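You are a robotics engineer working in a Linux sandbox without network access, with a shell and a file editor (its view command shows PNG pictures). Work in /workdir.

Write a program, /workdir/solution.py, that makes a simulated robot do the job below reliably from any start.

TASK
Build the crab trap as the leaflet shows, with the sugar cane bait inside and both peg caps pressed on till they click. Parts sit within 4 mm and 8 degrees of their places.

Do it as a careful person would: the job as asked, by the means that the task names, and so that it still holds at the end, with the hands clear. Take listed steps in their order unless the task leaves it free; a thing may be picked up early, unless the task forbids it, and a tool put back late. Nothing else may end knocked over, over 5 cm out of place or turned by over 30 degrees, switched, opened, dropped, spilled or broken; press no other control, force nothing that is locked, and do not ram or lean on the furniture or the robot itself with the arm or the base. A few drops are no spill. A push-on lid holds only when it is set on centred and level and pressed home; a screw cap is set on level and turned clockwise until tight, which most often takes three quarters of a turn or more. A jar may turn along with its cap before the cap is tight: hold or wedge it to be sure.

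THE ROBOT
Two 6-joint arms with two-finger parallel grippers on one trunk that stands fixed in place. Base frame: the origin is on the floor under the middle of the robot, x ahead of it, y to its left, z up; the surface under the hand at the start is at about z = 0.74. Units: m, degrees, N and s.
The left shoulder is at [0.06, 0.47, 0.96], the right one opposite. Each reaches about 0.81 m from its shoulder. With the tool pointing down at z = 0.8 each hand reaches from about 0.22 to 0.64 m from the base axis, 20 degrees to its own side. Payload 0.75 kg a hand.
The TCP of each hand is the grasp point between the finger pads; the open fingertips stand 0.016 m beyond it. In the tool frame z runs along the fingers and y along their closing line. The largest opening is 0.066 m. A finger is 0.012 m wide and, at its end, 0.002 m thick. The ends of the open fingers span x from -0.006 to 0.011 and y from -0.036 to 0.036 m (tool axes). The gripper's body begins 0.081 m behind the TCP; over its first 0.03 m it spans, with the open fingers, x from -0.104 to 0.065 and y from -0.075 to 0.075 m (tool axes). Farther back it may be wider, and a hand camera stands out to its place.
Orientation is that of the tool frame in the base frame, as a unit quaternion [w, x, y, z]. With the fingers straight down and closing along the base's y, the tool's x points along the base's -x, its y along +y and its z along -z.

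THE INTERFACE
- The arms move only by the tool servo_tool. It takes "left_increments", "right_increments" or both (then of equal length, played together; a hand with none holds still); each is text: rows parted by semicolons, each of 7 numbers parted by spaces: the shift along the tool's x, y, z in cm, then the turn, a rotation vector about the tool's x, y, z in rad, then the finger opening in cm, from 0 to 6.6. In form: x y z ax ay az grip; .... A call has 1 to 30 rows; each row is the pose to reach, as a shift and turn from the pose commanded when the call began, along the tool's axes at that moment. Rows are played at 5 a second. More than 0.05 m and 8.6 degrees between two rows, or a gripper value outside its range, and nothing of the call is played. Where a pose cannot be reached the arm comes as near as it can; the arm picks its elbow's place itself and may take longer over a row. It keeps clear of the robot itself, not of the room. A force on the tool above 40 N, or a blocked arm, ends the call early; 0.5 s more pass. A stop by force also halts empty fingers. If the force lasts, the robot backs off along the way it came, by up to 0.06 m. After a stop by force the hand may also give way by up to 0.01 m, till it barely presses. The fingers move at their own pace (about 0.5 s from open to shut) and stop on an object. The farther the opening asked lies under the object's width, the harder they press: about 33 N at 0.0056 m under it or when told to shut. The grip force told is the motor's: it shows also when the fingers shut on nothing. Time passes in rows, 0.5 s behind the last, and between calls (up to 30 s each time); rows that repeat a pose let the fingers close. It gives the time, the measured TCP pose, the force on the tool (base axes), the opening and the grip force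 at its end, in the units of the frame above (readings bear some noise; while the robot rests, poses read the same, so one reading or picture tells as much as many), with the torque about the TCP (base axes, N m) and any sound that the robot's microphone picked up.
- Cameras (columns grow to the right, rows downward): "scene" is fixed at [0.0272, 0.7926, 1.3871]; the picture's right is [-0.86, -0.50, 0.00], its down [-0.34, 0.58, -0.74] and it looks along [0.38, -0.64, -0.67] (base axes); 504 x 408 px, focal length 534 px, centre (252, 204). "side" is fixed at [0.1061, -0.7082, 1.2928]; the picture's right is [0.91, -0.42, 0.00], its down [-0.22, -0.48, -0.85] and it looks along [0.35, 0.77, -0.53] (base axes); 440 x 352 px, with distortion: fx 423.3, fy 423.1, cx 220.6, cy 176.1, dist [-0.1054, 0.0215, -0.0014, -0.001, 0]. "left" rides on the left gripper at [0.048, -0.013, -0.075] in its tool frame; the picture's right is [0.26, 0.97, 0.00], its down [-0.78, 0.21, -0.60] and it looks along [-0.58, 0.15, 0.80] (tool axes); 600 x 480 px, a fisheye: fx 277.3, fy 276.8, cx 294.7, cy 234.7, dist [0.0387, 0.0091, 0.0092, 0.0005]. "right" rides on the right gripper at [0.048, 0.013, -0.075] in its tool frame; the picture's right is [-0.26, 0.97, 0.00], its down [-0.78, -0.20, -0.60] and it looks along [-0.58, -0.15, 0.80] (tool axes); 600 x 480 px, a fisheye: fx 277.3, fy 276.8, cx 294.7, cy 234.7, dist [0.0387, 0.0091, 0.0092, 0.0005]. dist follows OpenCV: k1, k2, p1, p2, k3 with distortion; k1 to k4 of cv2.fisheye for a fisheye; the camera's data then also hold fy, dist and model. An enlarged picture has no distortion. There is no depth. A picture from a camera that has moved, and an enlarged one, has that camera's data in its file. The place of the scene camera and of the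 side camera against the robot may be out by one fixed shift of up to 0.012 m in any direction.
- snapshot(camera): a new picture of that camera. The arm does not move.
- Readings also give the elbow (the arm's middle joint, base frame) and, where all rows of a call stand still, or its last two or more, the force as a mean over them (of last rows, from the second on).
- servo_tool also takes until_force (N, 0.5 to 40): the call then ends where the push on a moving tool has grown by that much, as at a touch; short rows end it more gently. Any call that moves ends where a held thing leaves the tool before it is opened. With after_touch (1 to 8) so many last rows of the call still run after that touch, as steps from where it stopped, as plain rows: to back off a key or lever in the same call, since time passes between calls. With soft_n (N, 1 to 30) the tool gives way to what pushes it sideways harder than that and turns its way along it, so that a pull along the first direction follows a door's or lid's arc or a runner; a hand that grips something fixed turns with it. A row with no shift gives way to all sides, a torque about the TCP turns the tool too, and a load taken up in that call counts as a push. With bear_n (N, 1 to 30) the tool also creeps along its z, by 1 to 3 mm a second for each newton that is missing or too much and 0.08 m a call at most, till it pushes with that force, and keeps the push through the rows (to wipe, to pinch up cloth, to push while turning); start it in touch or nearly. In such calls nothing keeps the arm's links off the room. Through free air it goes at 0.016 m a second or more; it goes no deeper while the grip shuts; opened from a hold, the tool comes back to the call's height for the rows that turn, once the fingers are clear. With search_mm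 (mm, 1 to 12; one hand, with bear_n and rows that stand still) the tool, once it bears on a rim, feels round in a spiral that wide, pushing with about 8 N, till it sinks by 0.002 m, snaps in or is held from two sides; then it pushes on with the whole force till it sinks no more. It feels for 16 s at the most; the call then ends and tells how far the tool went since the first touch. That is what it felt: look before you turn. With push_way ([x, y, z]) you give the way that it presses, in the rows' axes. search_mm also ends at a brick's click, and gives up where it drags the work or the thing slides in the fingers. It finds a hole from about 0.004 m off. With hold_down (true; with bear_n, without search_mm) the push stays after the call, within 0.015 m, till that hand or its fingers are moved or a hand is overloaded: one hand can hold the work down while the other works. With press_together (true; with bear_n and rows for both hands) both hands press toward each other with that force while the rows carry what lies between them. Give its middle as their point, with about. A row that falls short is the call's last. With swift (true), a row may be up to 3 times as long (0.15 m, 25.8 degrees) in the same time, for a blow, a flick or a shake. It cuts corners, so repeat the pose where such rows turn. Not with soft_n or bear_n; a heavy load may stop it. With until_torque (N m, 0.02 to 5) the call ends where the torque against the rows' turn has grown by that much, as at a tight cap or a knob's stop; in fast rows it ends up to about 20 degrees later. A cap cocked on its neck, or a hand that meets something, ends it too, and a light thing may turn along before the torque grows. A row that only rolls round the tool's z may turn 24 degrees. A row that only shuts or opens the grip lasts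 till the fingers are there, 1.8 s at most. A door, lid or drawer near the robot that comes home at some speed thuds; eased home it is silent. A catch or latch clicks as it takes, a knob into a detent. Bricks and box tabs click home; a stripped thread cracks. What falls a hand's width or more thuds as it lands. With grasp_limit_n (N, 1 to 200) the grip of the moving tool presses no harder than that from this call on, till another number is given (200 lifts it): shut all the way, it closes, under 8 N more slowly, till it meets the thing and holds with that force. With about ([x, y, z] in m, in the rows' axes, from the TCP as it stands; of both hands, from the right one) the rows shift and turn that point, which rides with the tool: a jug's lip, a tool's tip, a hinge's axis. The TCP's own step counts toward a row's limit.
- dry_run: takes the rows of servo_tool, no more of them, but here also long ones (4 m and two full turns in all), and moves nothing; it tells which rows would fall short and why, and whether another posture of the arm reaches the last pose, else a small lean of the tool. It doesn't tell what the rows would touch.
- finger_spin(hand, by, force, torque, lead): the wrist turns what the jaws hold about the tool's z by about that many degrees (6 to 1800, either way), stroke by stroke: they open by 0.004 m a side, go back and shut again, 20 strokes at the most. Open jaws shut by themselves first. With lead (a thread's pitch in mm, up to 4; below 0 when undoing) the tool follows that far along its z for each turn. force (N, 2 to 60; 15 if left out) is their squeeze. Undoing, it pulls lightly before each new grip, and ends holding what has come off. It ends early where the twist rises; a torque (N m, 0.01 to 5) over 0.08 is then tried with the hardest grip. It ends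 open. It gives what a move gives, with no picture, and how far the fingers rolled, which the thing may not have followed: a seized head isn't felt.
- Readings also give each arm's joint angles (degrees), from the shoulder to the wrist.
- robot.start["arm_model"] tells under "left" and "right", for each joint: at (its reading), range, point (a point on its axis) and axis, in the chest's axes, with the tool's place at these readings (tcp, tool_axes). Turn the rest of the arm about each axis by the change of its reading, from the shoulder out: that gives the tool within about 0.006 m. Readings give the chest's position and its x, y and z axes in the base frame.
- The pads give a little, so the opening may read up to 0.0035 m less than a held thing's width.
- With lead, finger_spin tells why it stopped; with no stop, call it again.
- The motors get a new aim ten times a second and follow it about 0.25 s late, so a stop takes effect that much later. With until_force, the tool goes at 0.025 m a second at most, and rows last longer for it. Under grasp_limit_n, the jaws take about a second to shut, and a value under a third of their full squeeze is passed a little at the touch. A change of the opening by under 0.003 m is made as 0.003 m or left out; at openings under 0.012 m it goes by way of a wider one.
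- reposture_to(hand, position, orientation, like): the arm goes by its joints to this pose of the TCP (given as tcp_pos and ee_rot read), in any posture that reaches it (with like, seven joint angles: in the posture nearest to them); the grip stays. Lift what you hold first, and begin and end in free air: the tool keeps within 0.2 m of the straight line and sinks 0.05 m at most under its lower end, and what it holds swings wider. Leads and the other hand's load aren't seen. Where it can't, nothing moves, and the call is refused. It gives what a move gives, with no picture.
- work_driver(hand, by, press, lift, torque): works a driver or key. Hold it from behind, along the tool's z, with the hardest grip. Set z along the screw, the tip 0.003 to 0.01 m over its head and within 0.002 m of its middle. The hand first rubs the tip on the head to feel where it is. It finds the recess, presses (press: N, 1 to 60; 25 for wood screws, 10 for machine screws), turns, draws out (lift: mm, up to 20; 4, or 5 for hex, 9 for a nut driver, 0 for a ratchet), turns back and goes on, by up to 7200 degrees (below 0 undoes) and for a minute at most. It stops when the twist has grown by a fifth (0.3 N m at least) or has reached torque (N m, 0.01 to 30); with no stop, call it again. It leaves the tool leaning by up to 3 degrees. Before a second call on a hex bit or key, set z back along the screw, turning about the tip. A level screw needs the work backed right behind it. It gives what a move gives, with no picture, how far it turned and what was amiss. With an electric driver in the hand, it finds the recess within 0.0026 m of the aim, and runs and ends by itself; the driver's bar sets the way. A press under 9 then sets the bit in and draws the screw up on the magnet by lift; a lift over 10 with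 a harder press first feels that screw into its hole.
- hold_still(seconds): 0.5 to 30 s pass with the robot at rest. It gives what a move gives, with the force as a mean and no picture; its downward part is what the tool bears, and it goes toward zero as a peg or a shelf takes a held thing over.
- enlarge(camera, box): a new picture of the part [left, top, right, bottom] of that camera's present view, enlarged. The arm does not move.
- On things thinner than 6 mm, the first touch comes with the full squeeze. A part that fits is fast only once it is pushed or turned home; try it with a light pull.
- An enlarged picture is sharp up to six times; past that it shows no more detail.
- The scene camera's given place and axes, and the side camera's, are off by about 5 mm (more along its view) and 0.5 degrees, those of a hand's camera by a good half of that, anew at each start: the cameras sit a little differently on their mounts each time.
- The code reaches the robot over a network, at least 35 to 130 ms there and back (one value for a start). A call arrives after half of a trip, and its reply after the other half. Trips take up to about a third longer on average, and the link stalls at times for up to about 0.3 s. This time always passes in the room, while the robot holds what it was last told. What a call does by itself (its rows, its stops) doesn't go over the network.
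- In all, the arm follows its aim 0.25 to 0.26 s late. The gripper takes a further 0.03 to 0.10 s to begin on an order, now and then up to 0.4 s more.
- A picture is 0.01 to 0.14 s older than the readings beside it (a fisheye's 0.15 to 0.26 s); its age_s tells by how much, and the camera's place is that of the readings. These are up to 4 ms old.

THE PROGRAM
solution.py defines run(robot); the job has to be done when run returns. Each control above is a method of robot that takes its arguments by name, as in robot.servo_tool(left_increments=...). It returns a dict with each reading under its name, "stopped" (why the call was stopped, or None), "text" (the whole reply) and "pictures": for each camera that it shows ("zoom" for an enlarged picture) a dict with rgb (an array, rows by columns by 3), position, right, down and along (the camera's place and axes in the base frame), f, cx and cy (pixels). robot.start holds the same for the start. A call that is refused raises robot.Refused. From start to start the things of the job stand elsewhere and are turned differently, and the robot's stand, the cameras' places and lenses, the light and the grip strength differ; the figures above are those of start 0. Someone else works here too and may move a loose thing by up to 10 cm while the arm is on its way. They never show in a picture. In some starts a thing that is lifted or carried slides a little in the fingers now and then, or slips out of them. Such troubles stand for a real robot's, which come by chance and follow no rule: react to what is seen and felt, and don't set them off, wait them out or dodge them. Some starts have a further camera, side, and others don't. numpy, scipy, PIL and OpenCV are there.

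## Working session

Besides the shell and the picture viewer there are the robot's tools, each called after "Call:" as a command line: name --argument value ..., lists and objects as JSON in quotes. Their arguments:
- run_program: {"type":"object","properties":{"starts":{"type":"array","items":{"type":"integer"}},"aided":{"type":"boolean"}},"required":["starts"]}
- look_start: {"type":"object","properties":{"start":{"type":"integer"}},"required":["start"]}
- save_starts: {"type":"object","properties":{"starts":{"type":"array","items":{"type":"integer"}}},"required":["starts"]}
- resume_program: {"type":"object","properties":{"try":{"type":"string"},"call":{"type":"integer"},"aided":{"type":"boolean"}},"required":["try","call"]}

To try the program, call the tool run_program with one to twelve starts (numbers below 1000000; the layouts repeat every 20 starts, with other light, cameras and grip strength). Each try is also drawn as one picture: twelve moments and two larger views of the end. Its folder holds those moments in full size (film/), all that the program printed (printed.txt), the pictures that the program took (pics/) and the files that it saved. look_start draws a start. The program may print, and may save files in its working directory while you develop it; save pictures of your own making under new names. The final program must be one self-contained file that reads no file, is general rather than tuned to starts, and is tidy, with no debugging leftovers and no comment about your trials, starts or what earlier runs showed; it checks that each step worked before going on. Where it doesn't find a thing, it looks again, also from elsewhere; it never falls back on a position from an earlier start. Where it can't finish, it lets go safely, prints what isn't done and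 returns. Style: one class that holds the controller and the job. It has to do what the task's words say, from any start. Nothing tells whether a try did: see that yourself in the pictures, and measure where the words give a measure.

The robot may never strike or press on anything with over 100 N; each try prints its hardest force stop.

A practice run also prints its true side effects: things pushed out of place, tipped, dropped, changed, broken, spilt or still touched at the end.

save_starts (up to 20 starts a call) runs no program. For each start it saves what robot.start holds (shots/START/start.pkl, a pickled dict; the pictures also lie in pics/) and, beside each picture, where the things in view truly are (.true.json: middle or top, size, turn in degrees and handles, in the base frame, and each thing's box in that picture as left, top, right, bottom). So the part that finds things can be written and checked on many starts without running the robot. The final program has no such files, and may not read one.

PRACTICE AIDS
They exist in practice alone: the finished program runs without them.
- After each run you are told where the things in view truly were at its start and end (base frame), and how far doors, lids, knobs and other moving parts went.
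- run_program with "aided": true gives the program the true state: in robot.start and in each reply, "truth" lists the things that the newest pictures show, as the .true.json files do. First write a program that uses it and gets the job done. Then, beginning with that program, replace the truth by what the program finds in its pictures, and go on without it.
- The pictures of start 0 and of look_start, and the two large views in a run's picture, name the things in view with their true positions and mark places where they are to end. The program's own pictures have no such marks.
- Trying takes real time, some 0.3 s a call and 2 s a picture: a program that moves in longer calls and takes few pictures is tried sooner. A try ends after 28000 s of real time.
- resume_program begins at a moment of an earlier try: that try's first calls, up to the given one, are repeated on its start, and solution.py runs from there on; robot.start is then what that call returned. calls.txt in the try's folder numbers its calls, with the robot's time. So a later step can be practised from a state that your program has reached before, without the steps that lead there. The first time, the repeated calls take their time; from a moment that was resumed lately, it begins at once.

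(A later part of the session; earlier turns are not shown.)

```bash
cd /workdir; python3 -c "
import numpy, scipy, cv2, PIL
print(numpy.__version__, scipy.__version__, cv2.__version__, PIL.__version__)
import importlib
for m in ['matplotlib','numba','torch','sklearn','skimage','mujoco']:
    try:
        importlib.import_module(m); print(m,'ok')
    except Exception as e: print(m,'no')
"; which gcc g++ cc clang
python3 -c "
import json,glob,os
for s in range(20):
    th={}
    cams=[]
    for f in sorted(glob.glob(f'shots/{s}/pics/*.true.json')):
        cams.append(os.path.basename(f)[4:-10])
        for t in json.load(open(f))['things']:
            th[(t['name'],tuple(t['centre']))]=t
    print('==',s,cams)
    for k in sorted(th):
        t=th[k]; print('  ',t['name'],t['centre'],t['size'],t['yaw'],t['tilt'],t['foot_top_z'], {a:b for a,b in t.items() if a not in ('name','centre','size','yaw','tilt','foot_top_z','box')})
"
```

```text
2.3.5 1.16.1 4.12.0 12.3.0
matplotlib no
numba no
torch no
sklearn no
skimage no
mujoco ok
== 0 ['left', 'right', 'scene', 'side']
   crab trap leaflet [0.669, 0.257, 0.873] [0.42, 0.193, 0.265] -90.0 0 [0.74, 1.005] {}
   drop door [0.512, -0.293, 0.818] [0.008, 0.083, 0.14] 0.0 0 [0.748, 0.888] {}
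   lever rest [0.258, 0.49, 0.771] [0.018, 0.028, 0.063] 63.0 0 [0.74, 0.803] {}
   peg cap [0.307, 0.467, 0.75] [0.021, 0.021, 0.02] -88.0 0 [0.74, 0.76] {}
   peg cap [0.489, 0.124, 0.75] [0.021, 0.021, 0.02] 21.0 0 [0.74, 0.76] {}
   side board [0.388, -0.235, 0.785] [0.213, 0.008, 0.075] -90.0 0 [0.748, 0.823] {}
   side board [0.45, -0.235, 0.785] [0.213, 0.008, 0.075] -90.0 0 [0.748, 0.823] {}
   sugar cane bait [0.347, 0.141, 0.76] [0.026, 0.026, 0.04] -105.0 0 [0.74, 0.78] {}
   trap frame [0.402, -0.008, 0.806] [0.25, 0.12, 0.132] 19.0 0 [0.74, 0.872] {}
   trap lever [0.386, 0.319, 0.764] [0.209, 0.023, 0.012] -90.0 0 [0.758, 0.77] {}
   trap roof [0.49, 0.323, 0.753] [0.223, 0.12, 0.026] -90.0 0 [0.74, 0.766] {}
   trigger stick [0.33, 0.277, 0.807] [0.022, 0.022, 0.119] -90.0 0 [0.748, 0.867] {}
   wire grille [0.512, -0.177, 0.785] [0.008, 0.083, 0.075] 0.0 0 [0.748, 0.823] {}
== 1 ['left', 'right', 'scene', 'side']
   crab trap leaflet [0.669, 0.257, 0.873] [0.42, 0.193, 0.265] -90.0 0 [0.74, 1.005] {}
   drop door [0.512, -0.293, 0.818] [0.008, 0.083, 0.14] 0.0 0 [0.748, 0.888] {}
   lever rest [0.353, 0.368, 0.779] [0.018, 0.028, 0.063] -178.0 0 [0.748, 0.811] {}
   peg cap [0.271, 0.211, 0.75] [0.021, 0.021, 0.02] 172.0 0 [0.74, 0.76] {}
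   peg cap [0.39, 0.483, 0.75] [0.021, 0.021, 0.02] 46.0 0 [0.74, 0.76] {}
   side board [0.388, -0.235, 0.785] [0.213, 0.008, 0.075] -90.0 0 [0.748, 0.823] {}
   side board [0.45, -0.235, 0.785] [0.213, 0.008, 0.075] -90.0 0 [0.748, 0.823] {}
   sugar cane bait [0.284, 0.323, 0.752] [0.026, 0.026, 0.04] 96.0 87 [0.734, 0.77] {}
   trap frame [0.362, 0.044, 0.806] [0.25, 0.12, 0.132] 122.0 0 [0.74, 0.872] {}
   trap lever [0.393, 0.318, 0.764] [0.209, 0.023, 0.012] -92.0 0 [0.758, 0.77] {}
   trap roof [0.49, 0.323, 0.753] [0.223, 0.12, 0.026] -90.0 0 [0.74, 0.766] {}
   trigger stick [0.33, 0.277, 0.807] [0.022, 0.022, 0.119] -90.0 0 [0.748, 0.867] {}
   wire grille [0.512, -0.177, 0.785] [0.008, 0.083, 0.075] 0.0 0 [0.748, 0.823] {}
== 2 ['left', 'right', 'scene', 'side']
   drop door [0.612, -0.293, 0.818] [0.008, 0.083, 0.14] 0.0 0 [0.748, 0.888] {}
   hummingbird feeder leaflet [0.771, -0.167, 0.873] [0.42, 0.193, 0.265] 90.0 0 [0.74, 1.005] {}
   lever rest [0.436, 0.416, 0.779] [0.018, 0.028, 0.063] 83.0 0 [0.748, 0.811] {}
   peg cap [0.375, 0.315, 0.75] [0.021, 0.021, 0.02] -13.0 0 [0.74, 0.76] {}
   peg cap [0.393, 0.132, 0.75] [0.021, 0.021, 0.02] 166.0 0 [0.74, 0.76] {}
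   side board [0.488, -0.235, 0.785] [0.213, 0.008, 0.075] -90.0 0 [0.748, 0.823] {}
   side board [0.55, -0.235, 0.785] [0.213, 0.008, 0.075] -90.0 0 [0.748, 0.823] {}
   sugar cane bait [0.427, 0.066, 0.76] [0.026, 0.026, 0.04] 60.0 0 [0.74, 0.78] {}
   trap frame [0.561, 0.034, 0.806] [0.25, 0.12, 0.132] -94.0 0 [0.74, 0.872] {}
   trap lever [0.491, 0.287, 0.764] [0.209, 0.023, 0.012] -94.0 0 [0.758, 0.77] {}
   trap roof [0.592, 0.345, 0.753] [0.223, 0.12, 0.026] -90.0 0 [0.74, 0.766] {}
   trigger stick [0.43, 0.277, 0.807] [0.022, 0.022, 0.119] -90.0 0 [0.748, 0.867] {}
   wire grille [0.612, -0.177, 0.785] [0.008, 0.083, 0.075] 0.0 0 [0.748, 0.823] {}
== 3 ['left', 'right', 'scene', 'side']
   drop door [0.462, -0.243, 0.818] [0.008, 0.083, 0.14] 0.0 0 [0.748, 0.888] {}
   hummingbird feeder leaflet [0.621, -0.117, 0.873] [0.42, 0.193, 0.265] 90.0 0 [0.74, 1.005] {}
   lever rest [0.309, 0.278, 0.779] [0.018, 0.028, 0.063] 69.0 0 [0.748, 0.811] {}
   mainsail [0.516, -0.577, 0.851] [0.134, 0.085, 0.204] 90.0 2 [0.746, 0.956] {}
   peg cap [0.233, 0.173, 0.75] [0.021, 0.021, 0.02] 64.0 0 [0.74, 0.76] {}
   peg cap [0.422, 0.54, 0.75] [0.021, 0.021, 0.02] -176.0 0 [0.74, 0.76] {}
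   side board [0.338, -0.185, 0.785] [0.213, 0.008, 0.075] -90.0 0 [0.748, 0.823] {}
   side board [0.4, -0.185, 0.785] [0.213, 0.008, 0.075] -90.0 0 [0.748, 0.823] {}
   sugar cane bait [0.275, 0.531, 0.76] [0.026, 0.026, 0.04] 87.0 0 [0.74, 0.78] {}
   trap frame [0.377, 0.099, 0.806] [0.25, 0.12, 0.132] -81.0 0 [0.74, 0.872] {}
   trap lever [0.22, 0.514, 0.746] [0.209, 0.023, 0.012] 86.0 0 [0.74, 0.752] {}
   trap roof [0.44, 0.373, 0.753] [0.223, 0.12, 0.026] -90.0 0 [0.74, 0.766] {}
   trigger stick [0.28, 0.327, 0.807] [0.022, 0.022, 0.119] -90.0 0 [0.748, 0.867] {}
   wire grille [0.462, -0.127, 0.785] [0.008, 0.083, 0.075] 0.0 0 [0.748, 0.823] {}
== 4 ['left', 'right', 'scene', 'side']
   crab trap leaflet [0.619, 0.307, 0.873] [0.42, 0.193, 0.265] -90.0 0 [0.74, 1.005] {}
   drop door [0.462, -0.243, 0.818] [0.008, 0.083, 0.14] 0.0 0 [0.748, 0.888] {}
   hummingbird feeder leaflet [0.621, -0.117, 0.873] [0.42, 0.193, 0.265] 90.0 0 [0.74, 1.005] {}
   lever rest [0.211, 0.404, 0.771] [0.018, 0.028, 0.063] -47.0 0 [0.74, 0.803] {}
   peg cap [0.228, 0.188, 0.75] [0.021, 0.021, 0.02] 57.0 0 [0.74, 0.76] {}
   peg cap [0.243, 0.282, 0.75] [0.021, 0.021, 0.02] 7.0 0 [0.74, 0.76] {}
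   side board [0.338, -0.185, 0.785] [0.213, 0.008, 0.075] -90.0 0 [0.748, 0.823] {}
   side board [0.4, -0.185, 0.785] [0.213, 0.008, 0.075] -90.0 0 [0.748, 0.823] {}
   sugar cane bait [0.318, 0.135, 0.76] [0.026, 0.026, 0.04] 58.0 0 [0.74, 0.78] {}
   trap frame [0.432, 0.103, 0.806] [0.25, 0.12, 0.132] -83.0 0 [0.74, 0.872] {}
   trap lever [0.336, 0.369, 0.764] [0.209, 0.023, 0.012] -90.0 0 [0.758, 0.77] {}
   trap roof [0.44, 0.373, 0.753] [0.223, 0.12, 0.026] -90.0 0 [0.74, 0.766] {}
   trigger stick [0.28, 0.327, 0.807] [0.022, 0.022, 0.119] -90.0 0 [0.748, 0.867] {}
   wire grille [0.462, -0.127, 0.785] [0.008, 0.083, 0.075] 0.0 0 [0.748, 0.823] {}
== 5 ['left', 'right', 'scene', 'side']
   crab trap leaflet [0.669, 0.207, 0.873] [0.42, 0.193, 0.265] -90.0 0 [0.74, 1.005] {}
   drop door [0.512, -0.343, 0.818] [0.008, 0.083, 0.14] 0.0 0 [0.748, 0.888] {}
   hummingbird feeder leaflet [0.671, -0.217, 0.873] [0.42, 0.193, 0.265] 90.0 0 [0.74, 1.005] {}
   lever rest [0.254, 0.379, 0.771] [0.018, 0.028, 0.063] 10.0 0 [0.74, 0.803] {}
   peg cap [0.319, 0.436, 0.75] [0.021, 0.021, 0.02] 27.0 0 [0.74, 0.76] {}
   peg cap [0.512, 0.126, 0.75] [0.021, 0.021, 0.02] 89.0 0 [0.74, 0.76] {}
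   side board [0.388, -0.285, 0.785] [0.213, 0.008, 0.075] -90.0 0 [0.748, 0.823] {}
   side board [0.45, -0.285, 0.785] [0.213, 0.008, 0.075] -90.0 0 [0.748, 0.823] {}
   sugar cane bait [0.26, 0.289, 0.76] [0.026, 0.026, 0.04] -106.0 0 [0.74, 0.78] {}
   trap frame [0.411, -0.012, 0.806] [0.25, 0.12, 0.132] -28.0 0 [0.74, 0.872] {}
   trap lever [0.386, 0.269, 0.764] [0.209, 0.023, 0.012] -90.0 0 [0.758, 0.77] {}
   trap roof [0.49, 0.273, 0.753] [0.223, 0.12, 0.026] -90.0 0 [0.74, 0.766] {}
   trigger stick [0.33, 0.227, 0.807] [0.022, 0.022, 0.119] -90.0 0 [0.748, 0.867] {}
   wire grille [0.512, -0.227, 0.785] [0.008, 0.083, 0.075] 0.0 0 [0.748, 0.823] {}
== 6 ['left', 'right', 'scene', 'side']
   crab trap leaflet [0.719, 0.357, 0.873] [0.42, 0.193, 0.265] -90.0 0 [0.74, 1.005] {}
   drop door [0.562, -0.193, 0.818] [0.008, 0.083, 0.14] 0.0 0 [0.748, 0.888] {}
   hummingbird feeder leaflet [0.721, -0.067, 0.873] [0.42, 0.193, 0.265] 90.0 0 [0.74, 1.005] {}
   lever rest [0.327, 0.472, 0.771] [0.018, 0.028, 0.063] -169.0 0 [0.74, 0.803] {}
   peg cap [0.319, 0.284, 0.75] [0.021, 0.021, 0.02] -57.0 0 [0.74, 0.76] {}
   peg cap [0.356, 0.582, 0.75] [0.021, 0.021, 0.02] 40.0 0 [0.74, 0.76] {}
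   side board [0.438, -0.135, 0.785] [0.213, 0.008, 0.075] -90.0 0 [0.748, 0.823] {}
   side board [0.5, -0.135, 0.785] [0.213, 0.008, 0.075] -90.0 0 [0.748, 0.823] {}
   sugar cane bait [0.359, 0.235, 0.76] [0.026, 0.026, 0.04] -106.0 0 [0.74, 0.78] {}
   trap frame [0.509, 0.132, 0.806] [0.25, 0.12, 0.132] -95.0 0 [0.74, 0.872] {}
   trap lever [0.436, 0.419, 0.764] [0.209, 0.023, 0.012] -90.0 0 [0.758, 0.77] {}
   trap roof [0.532, 0.491, 0.753] [0.223, 0.12, 0.026] 96.0 0 [0.74, 0.766] {}
   trigger stick [0.38, 0.377, 0.807] [0.022, 0.022, 0.119] -90.0 0 [0.748, 0.867] {}
   wire grille [0.562, -0.077, 0.785] [0.008, 0.083, 0.075] 0.0 0 [0.748, 0.823] {}
== 7 ['left', 'right', 'scene', 'side']
   crab trap leaflet [0.669, 0.207, 0.873] [0.42, 0.193, 0.265] -90.0 0 [0.74, 1.005] {}
   drop door [0.512, -0.343, 0.818] [0.008, 0.083, 0.14] 0.0 0 [0.748, 0.888] {}
   hummingbird feeder leaflet [0.671, -0.217, 0.873] [0.42, 0.193, 0.265] 90.0 0 [0.74, 1.005] {}
   lever rest [0.271, 0.123, 0.771] [0.018, 0.028, 0.063] -154.0 0 [0.74, 0.803] {}
   peg cap [0.27, 0.229, 0.75] [0.021, 0.021, 0.02] 74.0 0 [0.74, 0.76] {}
   peg cap [0.278, 0.271, 0.75] [0.021, 0.021, 0.02] 163.0 0 [0.74, 0.76] {}
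   side board [0.388, -0.285, 0.785] [0.213, 0.008, 0.075] -90.0 0 [0.748, 0.823] {}
   side board [0.45, -0.285, 0.785] [0.213, 0.008, 0.075] -90.0 0 [0.748, 0.823] {}
   sugar cane bait [0.3, 0.006, 0.76] [0.026, 0.026, 0.04] -57.0 0 [0.74, 0.78] {}
   trap frame [0.423, -0.009, 0.806] [0.25, 0.12, 0.132] -80.0 0 [0.74, 0.872] {}
   trap lever [0.386, 0.269, 0.764] [0.209, 0.023, 0.012] -90.0 0 [0.758, 0.77] {}
   trap roof [0.493, 0.315, 0.753] [0.223, 0.12, 0.026] -91.0 0 [0.74, 0.766] {}
   trigger stick [0.33, 0.227, 0.807] [0.022, 0.022, 0.119] -90.0 0 [0.748, 0.867] {}
   wire grille [0.512, -0.227, 0.785] [0.008, 0.083, 0.075] 0.0 0 [0.748, 0.823] {}
== 8 ['left', 'right', 'scene', 'side']
   crab trap leaflet [0.719, 0.357, 0.873] [0.42, 0.193, 0.265] -90.0 0 [0.74, 1.005] {}
   drop door [0.562, -0.193, 0.818] [0.008, 0.083, 0.14] 0.0 0 [0.748, 0.888] {}
   lever rest [0.317, 0.285, 0.771] [0.018, 0.028, 0.063] -149.0 0 [0.74, 0.803] {}
   peg cap [0.328, 0.392, 0.75] [0.021, 0.021, 0.02] -52.0 0 [0.74, 0.76] {}
   peg cap [0.434, 0.56, 0.75] [0.021, 0.021, 0.02] 8.0 87 [0.736, 0.764] {}
   side board [0.438, -0.135, 0.785] [0.213, 0.008, 0.075] -90.0 0 [0.748, 0.823] {}
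   side board [0.5, -0.135, 0.785] [0.213, 0.008, 0.075] -90.0 0 [0.748, 0.823] {}
   sugar cane bait [0.377, 0.147, 0.76] [0.026, 0.026, 0.04] -23.0 0 [0.74, 0.78] {}
   trap frame [0.51, 0.146, 0.806] [0.25, 0.12, 0.132] -84.0 0 [0.74, 0.872] {}
   trap lever [0.436, 0.419, 0.764] [0.209, 0.023, 0.012] -90.0 0 [0.758, 0.77] {}
   trap roof [0.54, 0.423, 0.753] [0.223, 0.12, 0.026] -90.0 0 [0.74, 0.766] {}
   trigger stick [0.38, 0.377, 0.807] [0.022, 0.022, 0.119] -90.0 0 [0.748, 0.867] {}
   wire grille [0.562, -0.077, 0.785] [0.008, 0.083, 0.075] 0.0 0 [0.748, 0.823] {}
== 9 ['left', 'right', 'scene', 'side']
   crab trap leaflet [0.669, 0.257, 0.873] [0.42, 0.193, 0.265] -90.0 0 [0.74, 1.005] {}
   drop door [0.512, -0.293, 0.818] [0.008, 0.083, 0.14] 0.0 0 [0.748, 0.888] {}
   hummingbird feeder leaflet [0.671, -0.167, 0.873] [0.42, 0.193, 0.265] 90.0 0 [0.74, 1.005] {}
   lever rest [0.259, 0.257, 0.771] [0.018, 0.028, 0.063] -80.0 0 [0.74, 0.803] {}
   peg cap [0.266, -0.002, 0.75] [0.021, 0.021, 0.02] -33.0 0 [0.74, 0.76] {}
   peg cap [0.273, 0.418, 0.75] [0.021, 0.021, 0.02] 158.0 0 [0.74, 0.76] {}
   side board [0.388, -0.235, 0.785] [0.213, 0.008, 0.075] -90.0 0 [0.748, 0.823] {}
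   side board [0.45, -0.235, 0.785] [0.213, 0.008, 0.075] -90.0 0 [0.748, 0.823] {}
   sugar cane bait [0.27, 0.137, 0.76] [0.026, 0.026, 0.04] -51.0 0 [0.74, 0.78] {}
   trap frame [0.43, 0.098, 0.806] [0.25, 0.12, 0.132] 177.0 0 [0.74, 0.872] {}
   trap lever [0.386, 0.319, 0.764] [0.209, 0.023, 0.012] -90.0 0 [0.758, 0.77] {}
   trap roof [0.49, 0.323, 0.753] [0.223, 0.12, 0.026] -90.0 0 [0.74, 0.766] {}
   trigger stick [0.33, 0.277, 0.807] [0.022, 0.022, 0.119] -90.0 0 [0.748, 0.867] {}
   wire grille [0.512, -0.177, 0.785] [0.008, 0.083, 0.075] 0.0 0 [0.748, 0.823] {}
== 10 ['left', 'right', 'scene', 'side']
   crab trap leaflet [0.619, 0.157, 0.873] [0.42, 0.193, 0.265] -90.0 0 [0.74, 1.005] {}
   drop door [0.462, -0.393, 0.818] [0.008, 0.083, 0.14] 0.0 0 [0.748, 0.888] {}
   hummingbird feeder leaflet [0.621, -0.267, 0.873] [0.42, 0.193, 0.265] 90.0 0 [0.74, 1.005] {}
   lever rest [0.25, 0.085, 0.771] [0.018, 0.028, 0.063] 4.0 0 [0.74, 0.803] {}
   mainsail [0.517, -0.727, 0.851] [0.134, 0.085, 0.204] 90.0 2 [0.746, 0.956] {}
   peg cap [0.213, 0.298, 0.75] [0.021, 0.021, 0.02] -28.0 0 [0.74, 0.76] {}
   peg cap [0.345, 0.023, 0.75] [0.021, 0.021, 0.02] -111.0 0 [0.74, 0.76] {}
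   side board [0.338, -0.335, 0.785] [0.213, 0.008, 0.075] -90.0 0 [0.748, 0.823] {}
   side board [0.4, -0.335, 0.785] [0.213, 0.008, 0.075] -90.0 0 [0.748, 0.823] {}
   sugar cane bait [0.459, 0.046, 0.76] [0.026, 0.026, 0.04] 165.0 0 [0.74, 0.78] {}
   trap frame [0.365, -0.082, 0.806] [0.25, 0.12, 0.132] -6.0 0 [0.74, 0.872] {}
   trap lever [0.337, 0.221, 0.764] [0.209, 0.023, 0.012] -90.0 0 [0.758, 0.77] {}
   trap roof [0.441, 0.196, 0.753] [0.223, 0.12, 0.026] -90.0 0 [0.74, 0.766] {}
   trigger stick [0.28, 0.177, 0.807] [0.022, 0.022, 0.119] -90.0 0 [0.748, 0.867] {}
   wire grille [0.462, -0.277, 0.785] [0.008, 0.083, 0.075] 0.0 0 [0.748, 0.823] {}
== 11 ['left', 'right', 'scene', 'side']
   crab trap leaflet [0.619, 0.257, 0.873] [0.42, 0.193, 0.265] -90.0 0 [0.74, 1.005] {}
   drop door [0.462, -0.293, 0.818] [0.008, 0.083, 0.14] 0.0 0 [0.748, 0.888] {}
   hummingbird feeder leaflet [0.621, -0.167, 0.873] [0.42, 0.193, 0.265] 90.0 0 [0.74, 1.005] {}
   lever rest [0.342, 0.456, 0.771] [0.018, 0.028, 0.063] -168.0 0 [0.74, 0.803] {}
   peg cap [0.225, 0.361, 0.75] [0.021, 0.021, 0.02] -69.0 0 [0.74, 0.76] {}
   peg cap [0.457, 0.134, 0.75] [0.021, 0.021, 0.02] 33.0 0 [0.74, 0.76] {}
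   side board [0.338, -0.235, 0.785] [0.213, 0.008, 0.075] -90.0 0 [0.748, 0.823] {}
   side board [0.4, -0.235, 0.785] [0.213, 0.008, 0.075] -90.0 0 [0.748, 0.823] {}
   sugar cane bait [0.232, 0.308, 0.76] [0.026, 0.026, 0.04] 156.0 0 [0.74, 0.78] {}
   trap frame [0.315, 0.061, 0.806] [0.25, 0.12, 0.132] 80.0 0 [0.74, 0.872] {}
   trap lever [0.336, 0.319, 0.764] [0.209, 0.023, 0.012] -90.0 0 [0.758, 0.77] {}
   trap roof [0.44, 0.323, 0.753] [0.223, 0.12, 0.026] -90.0 0 [0.74, 0.766] {}
   trigger stick [0.28, 0.277, 0.807] [0.022, 0.022, 0.119] -90.0 0 [0.748, 0.867] {}
   wire grille [0.462, -0.177, 0.785] [0.008, 0.083, 0.075] 0.0 0 [0.748, 0.823] {}
== 12 ['left', 'right', 'scene', 'side']
   crab trap leaflet [0.619, 0.257, 0.873] [0.42, 0.193, 0.265] -90.0 0 [0.74, 1.005] {}
   drop door [0.462, -0.293, 0.818] [0.008, 0.083, 0.14] 0.0 0 [0.748, 0.888] {}
   hummingbird feeder leaflet [0.621, -0.167, 0.873] [0.42, 0.193, 0.265] 90.0 0 [0.74, 1.005] {}
   lever rest [0.313, 0.409, 0.779] [0.018, 0.028, 0.063] 151.0 0 [0.748, 0.811] {}
   peg cap [0.227, 0.183, 0.75] [0.021, 0.021, 0.02] -165.0 0 [0.74, 0.76] {}
   peg cap [0.317, 0.319, 0.758] [0.021, 0.021, 0.02] -124.0 0 [0.748, 0.768] {}
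   side board [0.338, -0.235, 0.785] [0.213, 0.008, 0.075] -90.0 0 [0.748, 0.823] {}
   side board [0.4, -0.235, 0.785] [0.213, 0.008, 0.075] -90.0 0 [0.748, 0.823] {}
   sugar cane bait [0.323, -0.034, 0.76] [0.026, 0.026, 0.04] -26.0 0 [0.74, 0.78] {}
   trap frame [0.334, 0.083, 0.806] [0.25, 0.12, 0.132] 0.0 0 [0.74, 0.872] {}
   trap lever [0.312, 0.479, 0.746] [0.209, 0.023, 0.012] -180.0 0 [0.74, 0.752] {}
   trap roof [0.44, 0.323, 0.753] [0.223, 0.12, 0.026] -90.0 0 [0.74, 0.766] {}
   trigger stick [0.28, 0.277, 0.807] [0.022, 0.022, 0.119] -90.0 0 [0.748, 0.867] {}
   wire grille [0.462, -0.177, 0.785] [0.008, 0.083, 0.075] 0.0 0 [0.748, 0.823] {}
== 13 ['left', 'right', 'scene', 'side']
   crab trap leaflet [0.619, 0.257, 0.873] [0.42, 0.193, 0.265] -90.0 0 [0.74, 1.005] {}
   drop door [0.462, -0.293, 0.818] [0.008, 0.083, 0.14] 0.0 0 [0.748, 0.888] {}
   hummingbird feeder leaflet [0.621, -0.167, 0.873] [0.42, 0.193, 0.265] 90.0 0 [0.74, 1.005] {}
   lever rest [0.207, 0.24, 0.771] [0.018, 0.028, 0.063] 146.0 0 [0.74, 0.803] {}
   peg cap [0.224, 0.172, 0.75] [0.021, 0.021, 0.02] 98.0 0 [0.74, 0.76] {}
   peg cap [0.229, 0.126, 0.75] [0.021, 0.021, 0.02] 161.0 0 [0.74, 0.76] {}
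   side board [0.338, -0.235, 0.785] [0.213, 0.008, 0.075] -90.0 0 [0.748, 0.823] {}
   side board [0.4, -0.235, 0.785] [0.213, 0.008, 0.075] -90.0 0 [0.748, 0.823] {}
   sugar cane bait [0.214, 0.408, 0.76] [0.026, 0.026, 0.04] 57.0 0 [0.74, 0.78] {}
   trap frame [0.382, 0.04, 0.806] [0.25, 0.12, 0.132] 58.0 0 [0.74, 0.872] {}
   trap lever [0.336, 0.319, 0.764] [0.209, 0.023, 0.012] -90.0 0 [0.758, 0.77] {}
   trap roof [0.44, 0.323, 0.753] [0.223, 0.12, 0.026] -90.0 0 [0.74, 0.766] {}
   trigger stick [0.28, 0.277, 0.807] [0.022, 0.022, 0.119] -90.0 0 [0.748, 0.867] {}
   wire grille [0.462, -0.177, 0.785] [0.008, 0.083, 0.075] 0.0 0 [0.748, 0.823] {}
== 14 ['left', 'right', 'scene', 'side']
   crab trap leaflet [0.669, 0.207, 0.873] [0.42, 0.193, 0.265] -90.0 0 [0.74, 1.005] {}
   drop door [0.512, -0.343, 0.818] [0.008, 0.083, 0.14] 0.0 0 [0.748, 0.888] {}
   hummingbird feeder leaflet [0.671, -0.217, 0.873] [0.42, 0.193, 0.265] 90.0 0 [0.74, 1.005] {}
   lever rest [0.262, 0.128, 0.771] [0.018, 0.028, 0.063] -24.0 0 [0.74, 0.803] {}
   peg cap [0.314, 0.424, 0.75] [0.021, 0.021, 0.02] 100.0 0 [0.74, 0.76] {}
   peg cap [0.334, -0.087, 0.75] [0.021, 0.021, 0.02] 178.0 0 [0.74, 0.76] {}
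   side board [0.388, -0.285, 0.785] [0.213, 0.008, 0.075] -90.0 0 [0.748, 0.823] {}
   side board [0.45, -0.285, 0.785] [0.213, 0.008, 0.075] -90.0 0 [0.748, 0.823] {}
   sugar cane bait [0.319, 0.101, 0.76] [0.026, 0.026, 0.04] 95.0 0 [0.74, 0.78] {}
   trap frame [0.437, -0.006, 0.806] [0.25, 0.12, 0.132] -89.0 0 [0.74, 0.872] {}
   trap lever [0.386, 0.269, 0.764] [0.209, 0.023, 0.012] -90.0 0 [0.758, 0.77] {}
   trap roof [0.49, 0.313, 0.753] [0.223, 0.12, 0.026] -88.0 0 [0.74, 0.766] {}
   trigger stick [0.33, 0.227, 0.807] [0.022, 0.022, 0.119] -90.0 0 [0.748, 0.867] {}
   wire grille [0.512, -0.227, 0.785] [0.008, 0.083, 0.075] 0.0 0 [0.748, 0.823] {}
== 15 ['left', 'right', 'scene', 'side']
   drop door [0.612, -0.193, 0.818] [0.008, 0.083, 0.14] 0.0 0 [0.748, 0.888] {}
   lever rest [0.38, 0.543, 0.771] [0.018, 0.028, 0.063] -70.0 0 [0.74, 0.803] {}
   peg cap [0.377, 0.49, 0.75] [0.021, 0.021, 0.02] -29.0 0 [0.74, 0.76] {}
   peg cap [0.625, 0.555, 0.75] [0.021, 0.021, 0.02] 21.0 0 [0.74, 0.76] {}
   side board [0.488, -0.135, 0.785] [0.213, 0.008, 0.075] -90.0 0 [0.748, 0.823] {}
   side board [0.55, -0.135, 0.785] [0.213, 0.008, 0.075] -90.0 0 [0.748, 0.823] {}
   sugar cane bait [0.521, 0.247, 0.76] [0.026, 0.026, 0.04] 48.0 0 [0.74, 0.78] {}
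   trap frame [0.511, 0.092, 0.806] [0.25, 0.12, 0.132] 163.0 0 [0.74, 0.872] {}
   trap lever [0.486, 0.419, 0.764] [0.209, 0.023, 0.012] -90.0 0 [0.758, 0.77] {}
   trap roof [0.587, 0.409, 0.753] [0.223, 0.12, 0.026] -89.0 0 [0.74, 0.766] {}
   trigger stick [0.43, 0.377, 0.807] [0.022, 0.022, 0.119] -90.0 0 [0.748, 0.867] {}
   wire grille [0.612, -0.077, 0.785] [0.008, 0.083, 0.075] 0.0 0 [0.748, 0.823] {}
== 16 ['left', 'right', 'scene', 'side']
   crab trap leaflet [0.719, 0.207, 0.873] [0.42, 0.193, 0.265] -90.0 0 [0.74, 1.005] {}
   drop door [0.562, -0.343, 0.818] [0.008, 0.083, 0.14] 0.0 0 [0.748, 0.888] {}
   lever rest [0.305, 0.358, 0.771] [0.018, 0.028, 0.063] 27.0 0 [0.74, 0.803] {}
   peg cap [0.343, 0.287, 0.75] [0.021, 0.021, 0.02] -21.0 0 [0.74, 0.76] {}
   peg cap [0.517, 0.059, 0.75] [0.021, 0.021, 0.02] 73.0 0 [0.74, 0.76] {}
   side board [0.438, -0.285, 0.785] [0.213, 0.008, 0.075] -90.0 0 [0.748, 0.823] {}
   side board [0.5, -0.285, 0.785] [0.213, 0.008, 0.075] -90.0 0 [0.748, 0.823] {}
   sugar cane bait [0.358, 0.031, 0.76] [0.026, 0.026, 0.04] 81.0 0 [0.74, 0.78] {}
   trap frame [0.474, -0.082, 0.806] [0.25, 0.12, 0.132] 9.0 0 [0.74, 0.872] {}
   trap lever [0.428, 0.115, 0.746] [0.209, 0.023, 0.012] -9.0 0 [0.74, 0.752] {}
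   trap roof [0.54, 0.273, 0.753] [0.223, 0.12, 0.026] -90.0 0 [0.74, 0.766] {}
   trigger stick [0.38, 0.227, 0.807] [0.022, 0.022, 0.119] -90.0 0 [0.748, 0.867] {}
   wire grille [0.562, -0.227, 0.785] [0.008, 0.083, 0.075] 0.0 0 [0.748, 0.823] {}
== 17 ['left', 'right', 'scene', 'side']
   crab trap leaflet [0.669, 0.307, 0.873] [0.42, 0.193, 0.265] -90.0 0 [0.74, 1.005] {}
   drop door [0.512, -0.243, 0.818] [0.008, 0.083, 0.14] 0.0 0 [0.748, 0.888] {}
   lever rest [0.364, 0.267, 0.779] [0.018, 0.028, 0.063] -88.0 0 [0.748, 0.811] {}
   peg cap [0.335, 0.191, 0.75] [0.021, 0.021, 0.02] -14.0 0 [0.74, 0.76] {}
   peg cap [0.36, 0.397, 0.758] [0.021, 0.021, 0.02] -40.0 0 [0.748, 0.768] {}
   side board [0.388, -0.185, 0.785] [0.213, 0.008, 0.075] -90.0 0 [0.748, 0.823] {}
   side board [0.45, -0.185, 0.785] [0.213, 0.008, 0.075] -90.0 0 [0.748, 0.823] {}
   sugar cane bait [0.287, 0.014, 0.76] [0.026, 0.026, 0.04] 52.0 0 [0.74, 0.78] {}
   trap frame [0.436, 0.081, 0.806] [0.25, 0.12, 0.132] -93.0 0 [0.74, 0.872] {}
   trap lever [0.368, 0.533, 0.746] [0.209, 0.023, 0.012] -10.0 0 [0.74, 0.752] {}
   trap roof [0.49, 0.373, 0.753] [0.223, 0.12, 0.026] -90.0 0 [0.74, 0.766] {}
   trigger stick [0.33, 0.327, 0.807] [0.022, 0.022, 0.119] -90.0 0 [0.748, 0.867] {}
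   wire grille [0.512, -0.127, 0.785] [0.008, 0.083, 0.075] 0.0 0 [0.748, 0.823] {}
== 18 ['left', 'right', 'scene', 'side']
   drop door [0.562, -0.243, 0.818] [0.008, 0.083, 0.14] 0.0 0 [0.748, 0.888] {}
   lever rest [0.369, 0.42, 0.779] [0.018, 0.028, 0.063] 168.0 0 [0.748, 0.811] {}
   peg cap [0.324, 0.499, 0.75] [0.021, 0.021, 0.02] -148.0 0 [0.74, 0.76] {}
   peg cap [0.421, 0.149, 0.75] [0.021, 0.021, 0.02] 31.0 0 [0.74, 0.76] {}
   side board [0.438, -0.185, 0.785] [0.213, 0.008, 0.075] -90.0 0 [0.748, 0.823] {}
   side board [0.5, -0.185, 0.785] [0.213, 0.008, 0.075] -90.0 0 [0.748, 0.823] {}
   sugar cane bait [0.401, 0.045, 0.76] [0.026, 0.026, 0.04] 41.0 0 [0.74, 0.78] {}
   trap frame [0.533, 0.093, 0.806] [0.25, 0.12, 0.132] -97.0 0 [0.74, 0.872] {}
   trap lever [0.436, 0.369, 0.764] [0.209, 0.023, 0.012] -90.0 0 [0.758, 0.77] {}
   trap roof [0.54, 0.373, 0.753] [0.223, 0.12, 0.026] -90.0 0 [0.74, 0.766] {}
   trigger stick [0.38, 0.327, 0.807] [0.022, 0.022, 0.119] -90.0 0 [0.748, 0.867] {}
   wire grille [0.562, -0.127, 0.785] [0.008, 0.083, 0.075] 0.0 0 [0.748, 0.823] {}
== 19 ['left', 'right', 'scene', 'side']
   drop door [0.462, -0.243, 0.818] [0.008, 0.083, 0.14] 0.0 0 [0.748, 0.888] {}
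   hummingbird feeder leaflet [0.621, -0.117, 0.873] [0.42, 0.193, 0.265] 90.0 0 [0.74, 1.005] {}
   lever rest [0.306, 0.116, 0.771] [0.018, 0.028, 0.063] -105.0 0 [0.74, 0.803] {}
   peg cap [0.214, 0.23, 0.75] [0.021, 0.021, 0.02] -21.0 0 [0.74, 0.76] {}
   peg cap [0.313, 0.533, 0.75] [0.021, 0.021, 0.02] 65.0 0 [0.74, 0.76] {}
   side board [0.338, -0.185, 0.785] [0.213, 0.008, 0.075] -90.0 0 [0.748, 0.823] {}
   side board [0.4, -0.185, 0.785] [0.213, 0.008, 0.075] -90.0 0 [0.748, 0.823] {}
   sugar cane bait [0.244, 0.126, 0.76] [0.026, 0.026, 0.04] -4.0 0 [0.74, 0.78] {}
   trap frame [0.418, 0.103, 0.806] [0.25, 0.12, 0.132] 85.0 0 [0.74, 0.872] {}
   trap lever [0.337, 0.369, 0.764] [0.209, 0.023, 0.012] -95.0 0 [0.758, 0.77] {}
   trap roof [0.441, 0.365, 0.753] [0.223, 0.12, 0.026] -91.0 0 [0.74, 0.766] {}
   trigger stick [0.28, 0.327, 0.807] [0.022, 0.022, 0.119] -90.0 0 [0.748, 0.867] {}
   wire grille [0.462, -0.127, 0.785] [0.008, 0.083, 0.075] 0.0 0 [0.748, 0.823] {}which: no gcc in (/usr/local/sbin:/usr/local/bin:/usr/sbin:/usr/bin:/sbin:/bin)
which: no g++ in (/usr/local/sbin:/usr/local/bin:/usr/sbin:/usr/bin:/sbin:/bin)
which: no cc in (/usr/local/sbin:/usr/local/bin:/usr/sbin:/usr/bin:/sbin:/bin)
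which: no clang in (/usr/local/sbin:/usr/local/bin:/usr/sbin:/usr/bin:/sbin:/bin)
```

```bash
cd /workdir; cat > solution.py <<'E'
def run(robot):
    r = robot.enlarge(camera="scene", box=[0,0,210,170])
    print(r["text"])
    r = robot.enlarge(camera="scene", box=[0,110,210,280])
    r = robot.enlarge(camera="left", box=[200,230,440,440])
    print({k:v for k,v in r["pictures"]["zoom"].items() if k!="rgb"}, r["pictures"]["zoom"]["rgb"].shape)
    r = robot.enlarge(camera="left", box=[100,10,290,160])
    r = robot.enlarge(camera="scene", box=[210,60,360,180])
    r = robot.enlarge(camera="scene", box=[70,170,290,380])
    r = robot.enlarge(camera="side", box=[210,170,380,330])
E
```

```text
(no output)
```

Call:
run_program --starts '[0]' --aided true

```text
start 0: the program ran to its end; ended at 1 s after 7 calls; force stops 0; side effects: none; picture: runs/002_start0/film.png
truly, at the start (base frame, m): trap frame middle [0.402, -0.008, 0.806], turned 19.0 degrees; sugar cane bait middle [0.347, 0.141, 0.76], turned -105.0 degrees; side board middle [0.388, -0.235, 0.785], turned -90.0 degrees; side board middle [0.45, -0.235, 0.785], turned -90.0 degrees; wire grille middle [0.512, -0.177, 0.785], turned 0.0 degrees; trap roof middle [0.49, 0.323, 0.753], turned -90.0 degrees; drop door middle [0.512, -0.293, 0.818], turned 0.0 degrees; lever rest middle [0.258, 0.49, 0.771], turned 63.0 degrees; trap lever middle [0.386, 0.319, 0.764], turned -90.0 degrees; trigger stick middle [0.33, 0.277, 0.807], turned -90.0 degrees; peg cap middle [0.489, 0.124, 0.75], turned 21.0 degrees; peg cap middle [0.307, 0.467, 0.75], turned -88.0 degrees; crab trap leaflet middle [0.669, 0.257, 0.873], turned -90.0 degrees
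truly, at the end (base frame, m): trap frame middle [0.402, -0.008, 0.806], turned 19.0 degrees; sugar cane bait middle [0.347, 0.141, 0.76], turned -105.0 degrees; side board middle [0.388, -0.235, 0.785], turned -90.0 degrees; side board middle [0.45, -0.235, 0.785], turned -90.0 degrees; wire grille middle [0.512, -0.177, 0.785], turned 0.0 degrees; trap roof middle [0.49, 0.323, 0.753], turned -90.0 degrees; drop door middle [0.512, -0.293, 0.818], turned 0.0 degrees; lever rest middle [0.258, 0.49, 0.771], turned 63.0 degrees; trap lever middle [0.386, 0.319, 0.764], turned -90.0 degrees; trigger stick middle [0.33, 0.277, 0.807], turned -90.0 degrees; peg cap middle [0.489, 0.124, 0.75], turned 21.0 degrees; peg cap middle [0.307, 0.467, 0.75], turned -88.0 degrees; crab trap leaflet middle [0.669, 0.257, 0.873], turned -90.0 degrees
2.40 times; it has an f, cx and cy of its own
{'position': array([0.2955, 0.0692, 1.1096]), 'right': array([-0.2509,  0.9677,  0.0239]), 'down': array([0.7859, 0.1892, 0.5886]), 'along': array([ 0.5651,  0.1664, -0.808 ]), 'f': 538.7, 'cx': 228.4, 'cy': 41.9, 'age_s': 0.186} (600, 600, 3)
```

```bash
cd /workdir; ls -R runs/002_start0 | head -80; cat runs/002_start0/calls.txt; cat runs/002_start0/printed.txt
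```

```text
runs/002_start0:
calls.txt
film
film.png
pics
printed.txt
solution.py

runs/002_start0/film:
00_0s.png
01_0s.png
02_0s.png
03_0s.png
04_0s.png
05_0s.png
06_1s.png
07_1s.png
08_1s.png
09_1s.png
10_1s.png
11_1s.png

runs/002_start0/pics:
000_left.json
000_left.png
000_right.json
000_right.png
000_scene.json
000_scene.png
000_side.json
000_side.png
001_zoom.json
001_zoom.png
002_zoom.json
002_zoom.png
003_zoom.json
003_zoom.png
004_zoom.json
004_zoom.png
005_zoom.json
005_zoom.png
006_zoom.json
006_zoom.png
007_zoom.json
007_zoom.png
1 0.1 s enlarge
2 0.2 s enlarge
3 0.3 s enlarge
4 0.4 s enlarge
5 0.5 s enlarge
6 0.6 s enlarge
7 0.7 s enlarge
2.40 times; it has an f, cx and cy of its own
{'position': array([0.2955, 0.0692, 1.1096]), 'right': array([-0.2509,  0.9677,  0.0239]), 'down': array([0.7859, 0.1892, 0.5886]), 'along': array([ 0.5651,  0.1664, -0.808 ]), 'f': 538.7, 'cx': 228.4, 'cy': 41.9, 'age_s': 0.186} (600, 600, 3)
```

View /workdir/runs/002_start0/pics/001_zoom.png

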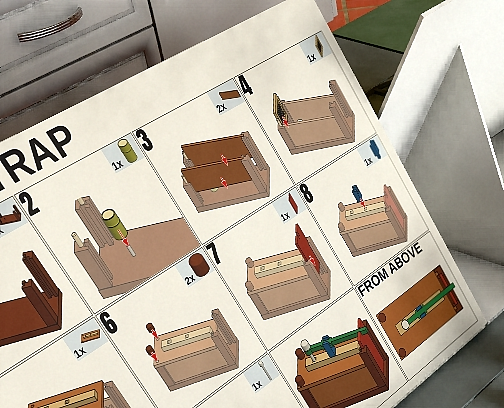

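View /workdir/runs/002_start0/pics/002_zoom.png

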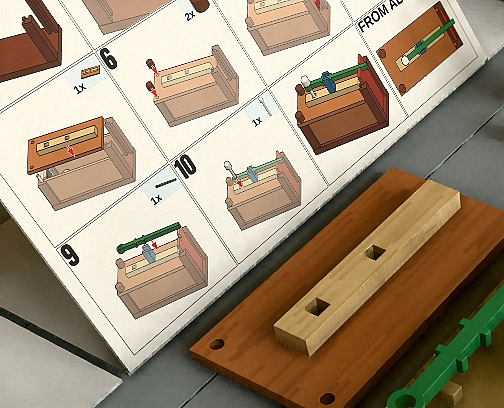

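View /workdir/runs/002_start0/pics/003_zoom.png

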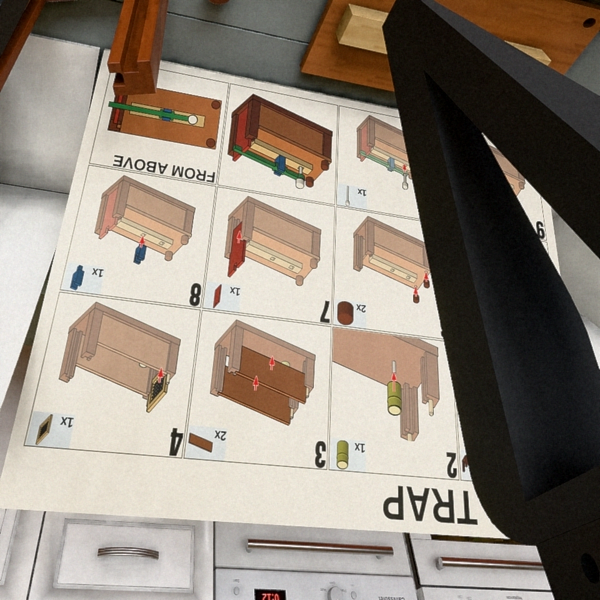

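View /workdir/runs/002_start0/pics/004_zoom.png

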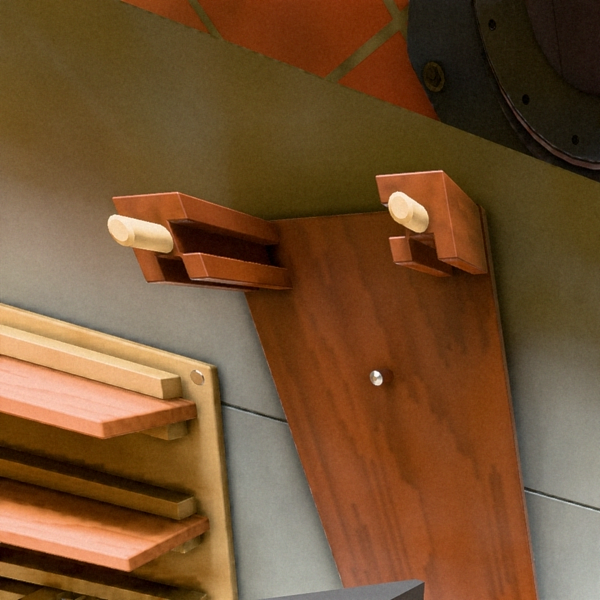

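View /workdir/runs/002_start0/pics/005_zoom.png

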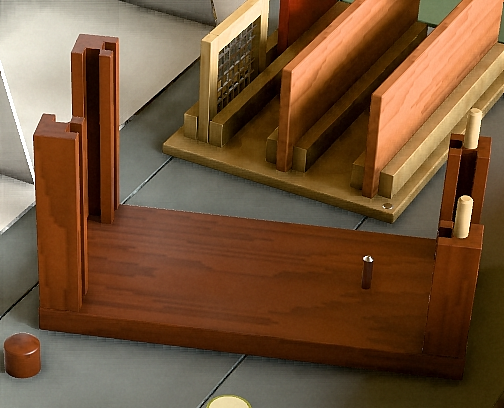

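View /workdir/runs/002_start0/pics/006_zoom.png

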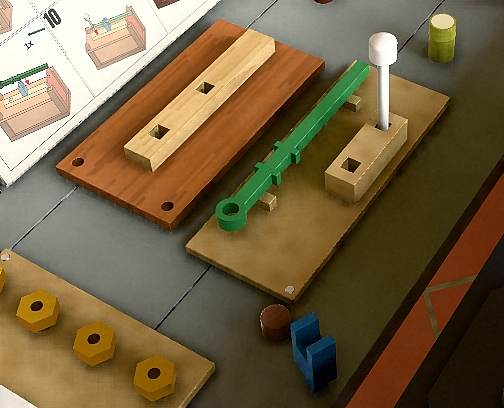

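View /workdir/runs/002_start0/pics/007_zoom.png

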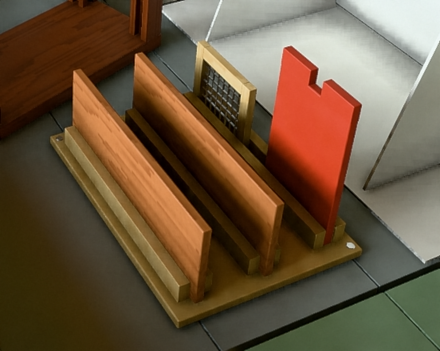

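View /workdir/runs/002_start0/film.png

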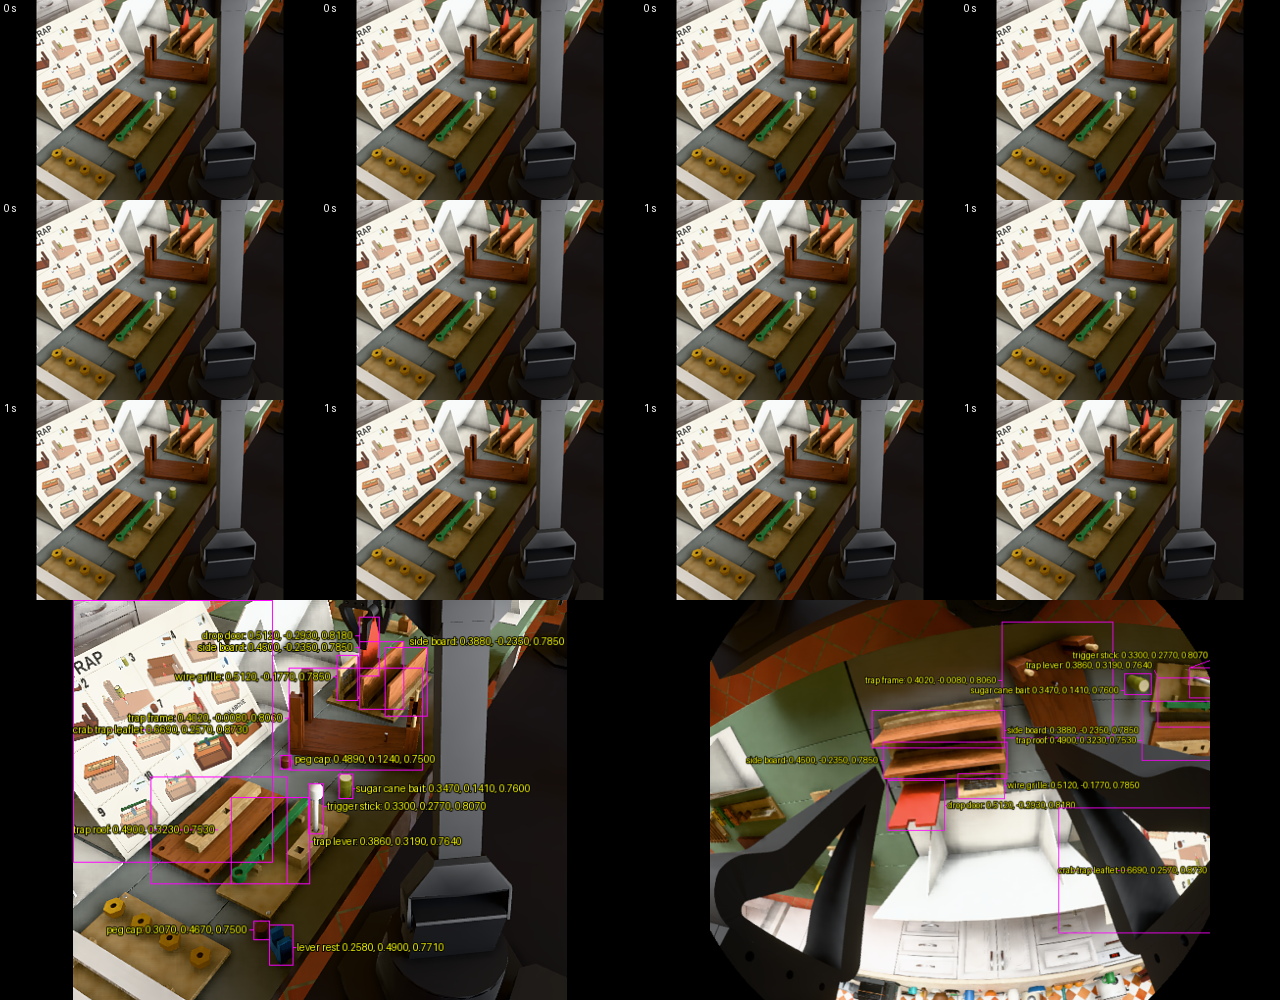

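```bash
cd /workdir; cat > solution.py <<'E'
def run(robot):
    for b in ([0,70,84,138],[50,45,134,113],[90,20,174,88],[40,100,124,168],[80,70,164,138],[120,55,204,123],[115,90,199,158],[110,115,194,183],[70,140,154,208],[30,170,114,238],[0,130,84,198]):
        robot.enlarge(camera="scene", box=b)
E
python3 - <<'E'
import cv2,numpy as np
for k in range(2):
    ims=[cv2.putText(cv2.imread(f'/workdir/shots/{s}/pics/000_scene.png'),str(s),(5,25),0,1,(0,0,255),2) for s in range(k*10,k*10+10)]
    print([i.shape for i in ims])
    ims=[cv2.resize(i,(504,408)) for i in ims]
    ims+= [np.zeros_like(ims[0])]*2
    cv2.imwrite(f'/workdir/pics/all{k}.png',np.vstack([np.hstack(ims[i*4:i*4+4]) for i in range(3)]))
E
```

```text
[(408, 504, 3), (408, 504, 3), (408, 504, 3), (408, 504, 3), (408, 504, 3), (408, 504, 3), (408, 504, 3), (408, 504, 3), (408, 504, 3), (408, 504, 3)]
[(408, 504, 3), (408, 504, 3), (408, 504, 3), (408, 504, 3), (408, 504, 3), (408, 504, 3), (408, 504, 3), (408, 504, 3), (408, 504, 3), (408, 504, 3)]
```

Call:
run_program --starts '[0]'

```text
start 0: the program ran to its end; ended at 1 s after 11 calls; force stops 0; side effects: none; picture: runs/003_start0/film.png
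truly, at the start (base frame, m): trap frame middle [0.402, -0.008, 0.806], turned 19.0 degrees; sugar cane bait middle [0.347, 0.141, 0.76], turned -105.0 degrees; side board middle [0.388, -0.235, 0.785], turned -90.0 degrees; side board middle [0.45, -0.235, 0.785], turned -90.0 degrees; wire grille middle [0.512, -0.177, 0.785], turned 0.0 degrees; trap roof middle [0.49, 0.323, 0.753], turned -90.0 degrees; drop door middle [0.512, -0.293, 0.818], turned 0.0 degrees; lever rest middle [0.258, 0.49, 0.771], turned 63.0 degrees; trap lever middle [0.386, 0.319, 0.764], turned -90.0 degrees; trigger stick middle [0.33, 0.277, 0.807], turned -90.0 degrees; peg cap middle [0.489, 0.124, 0.75], turned 21.0 degrees; peg cap middle [0.307, 0.467, 0.75], turned -88.0 degrees; crab trap leaflet middle [0.669, 0.257, 0.873], turned -90.0 degrees
truly, at the end (base frame, m): trap frame middle [0.402, -0.008, 0.806], turned 19.0 degrees; sugar cane bait middle [0.347, 0.141, 0.76], turned -105.0 degrees; side board middle [0.388, -0.235, 0.785], turned -90.0 degrees; side board middle [0.45, -0.235, 0.785], turned -90.0 degrees; wire grille middle [0.512, -0.177, 0.785], turned 0.0 degrees; trap roof middle [0.49, 0.323, 0.753], turned -90.0 degrees; drop door middle [0.512, -0.293, 0.818], turned 0.0 degrees; lever rest middle [0.258, 0.49, 0.771], turned 63.0 degrees; trap lever middle [0.386, 0.319, 0.764], turned -90.0 degrees; trigger stick middle [0.33, 0.277, 0.807], turned -90.0 degrees; peg cap middle [0.489, 0.124, 0.75], turned 21.0 degrees; peg cap middle [0.307, 0.467, 0.75], turned -88.0 degrees; crab trap leaflet middle [0.669, 0.257, 0.873], turned -90.0 degrees
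```

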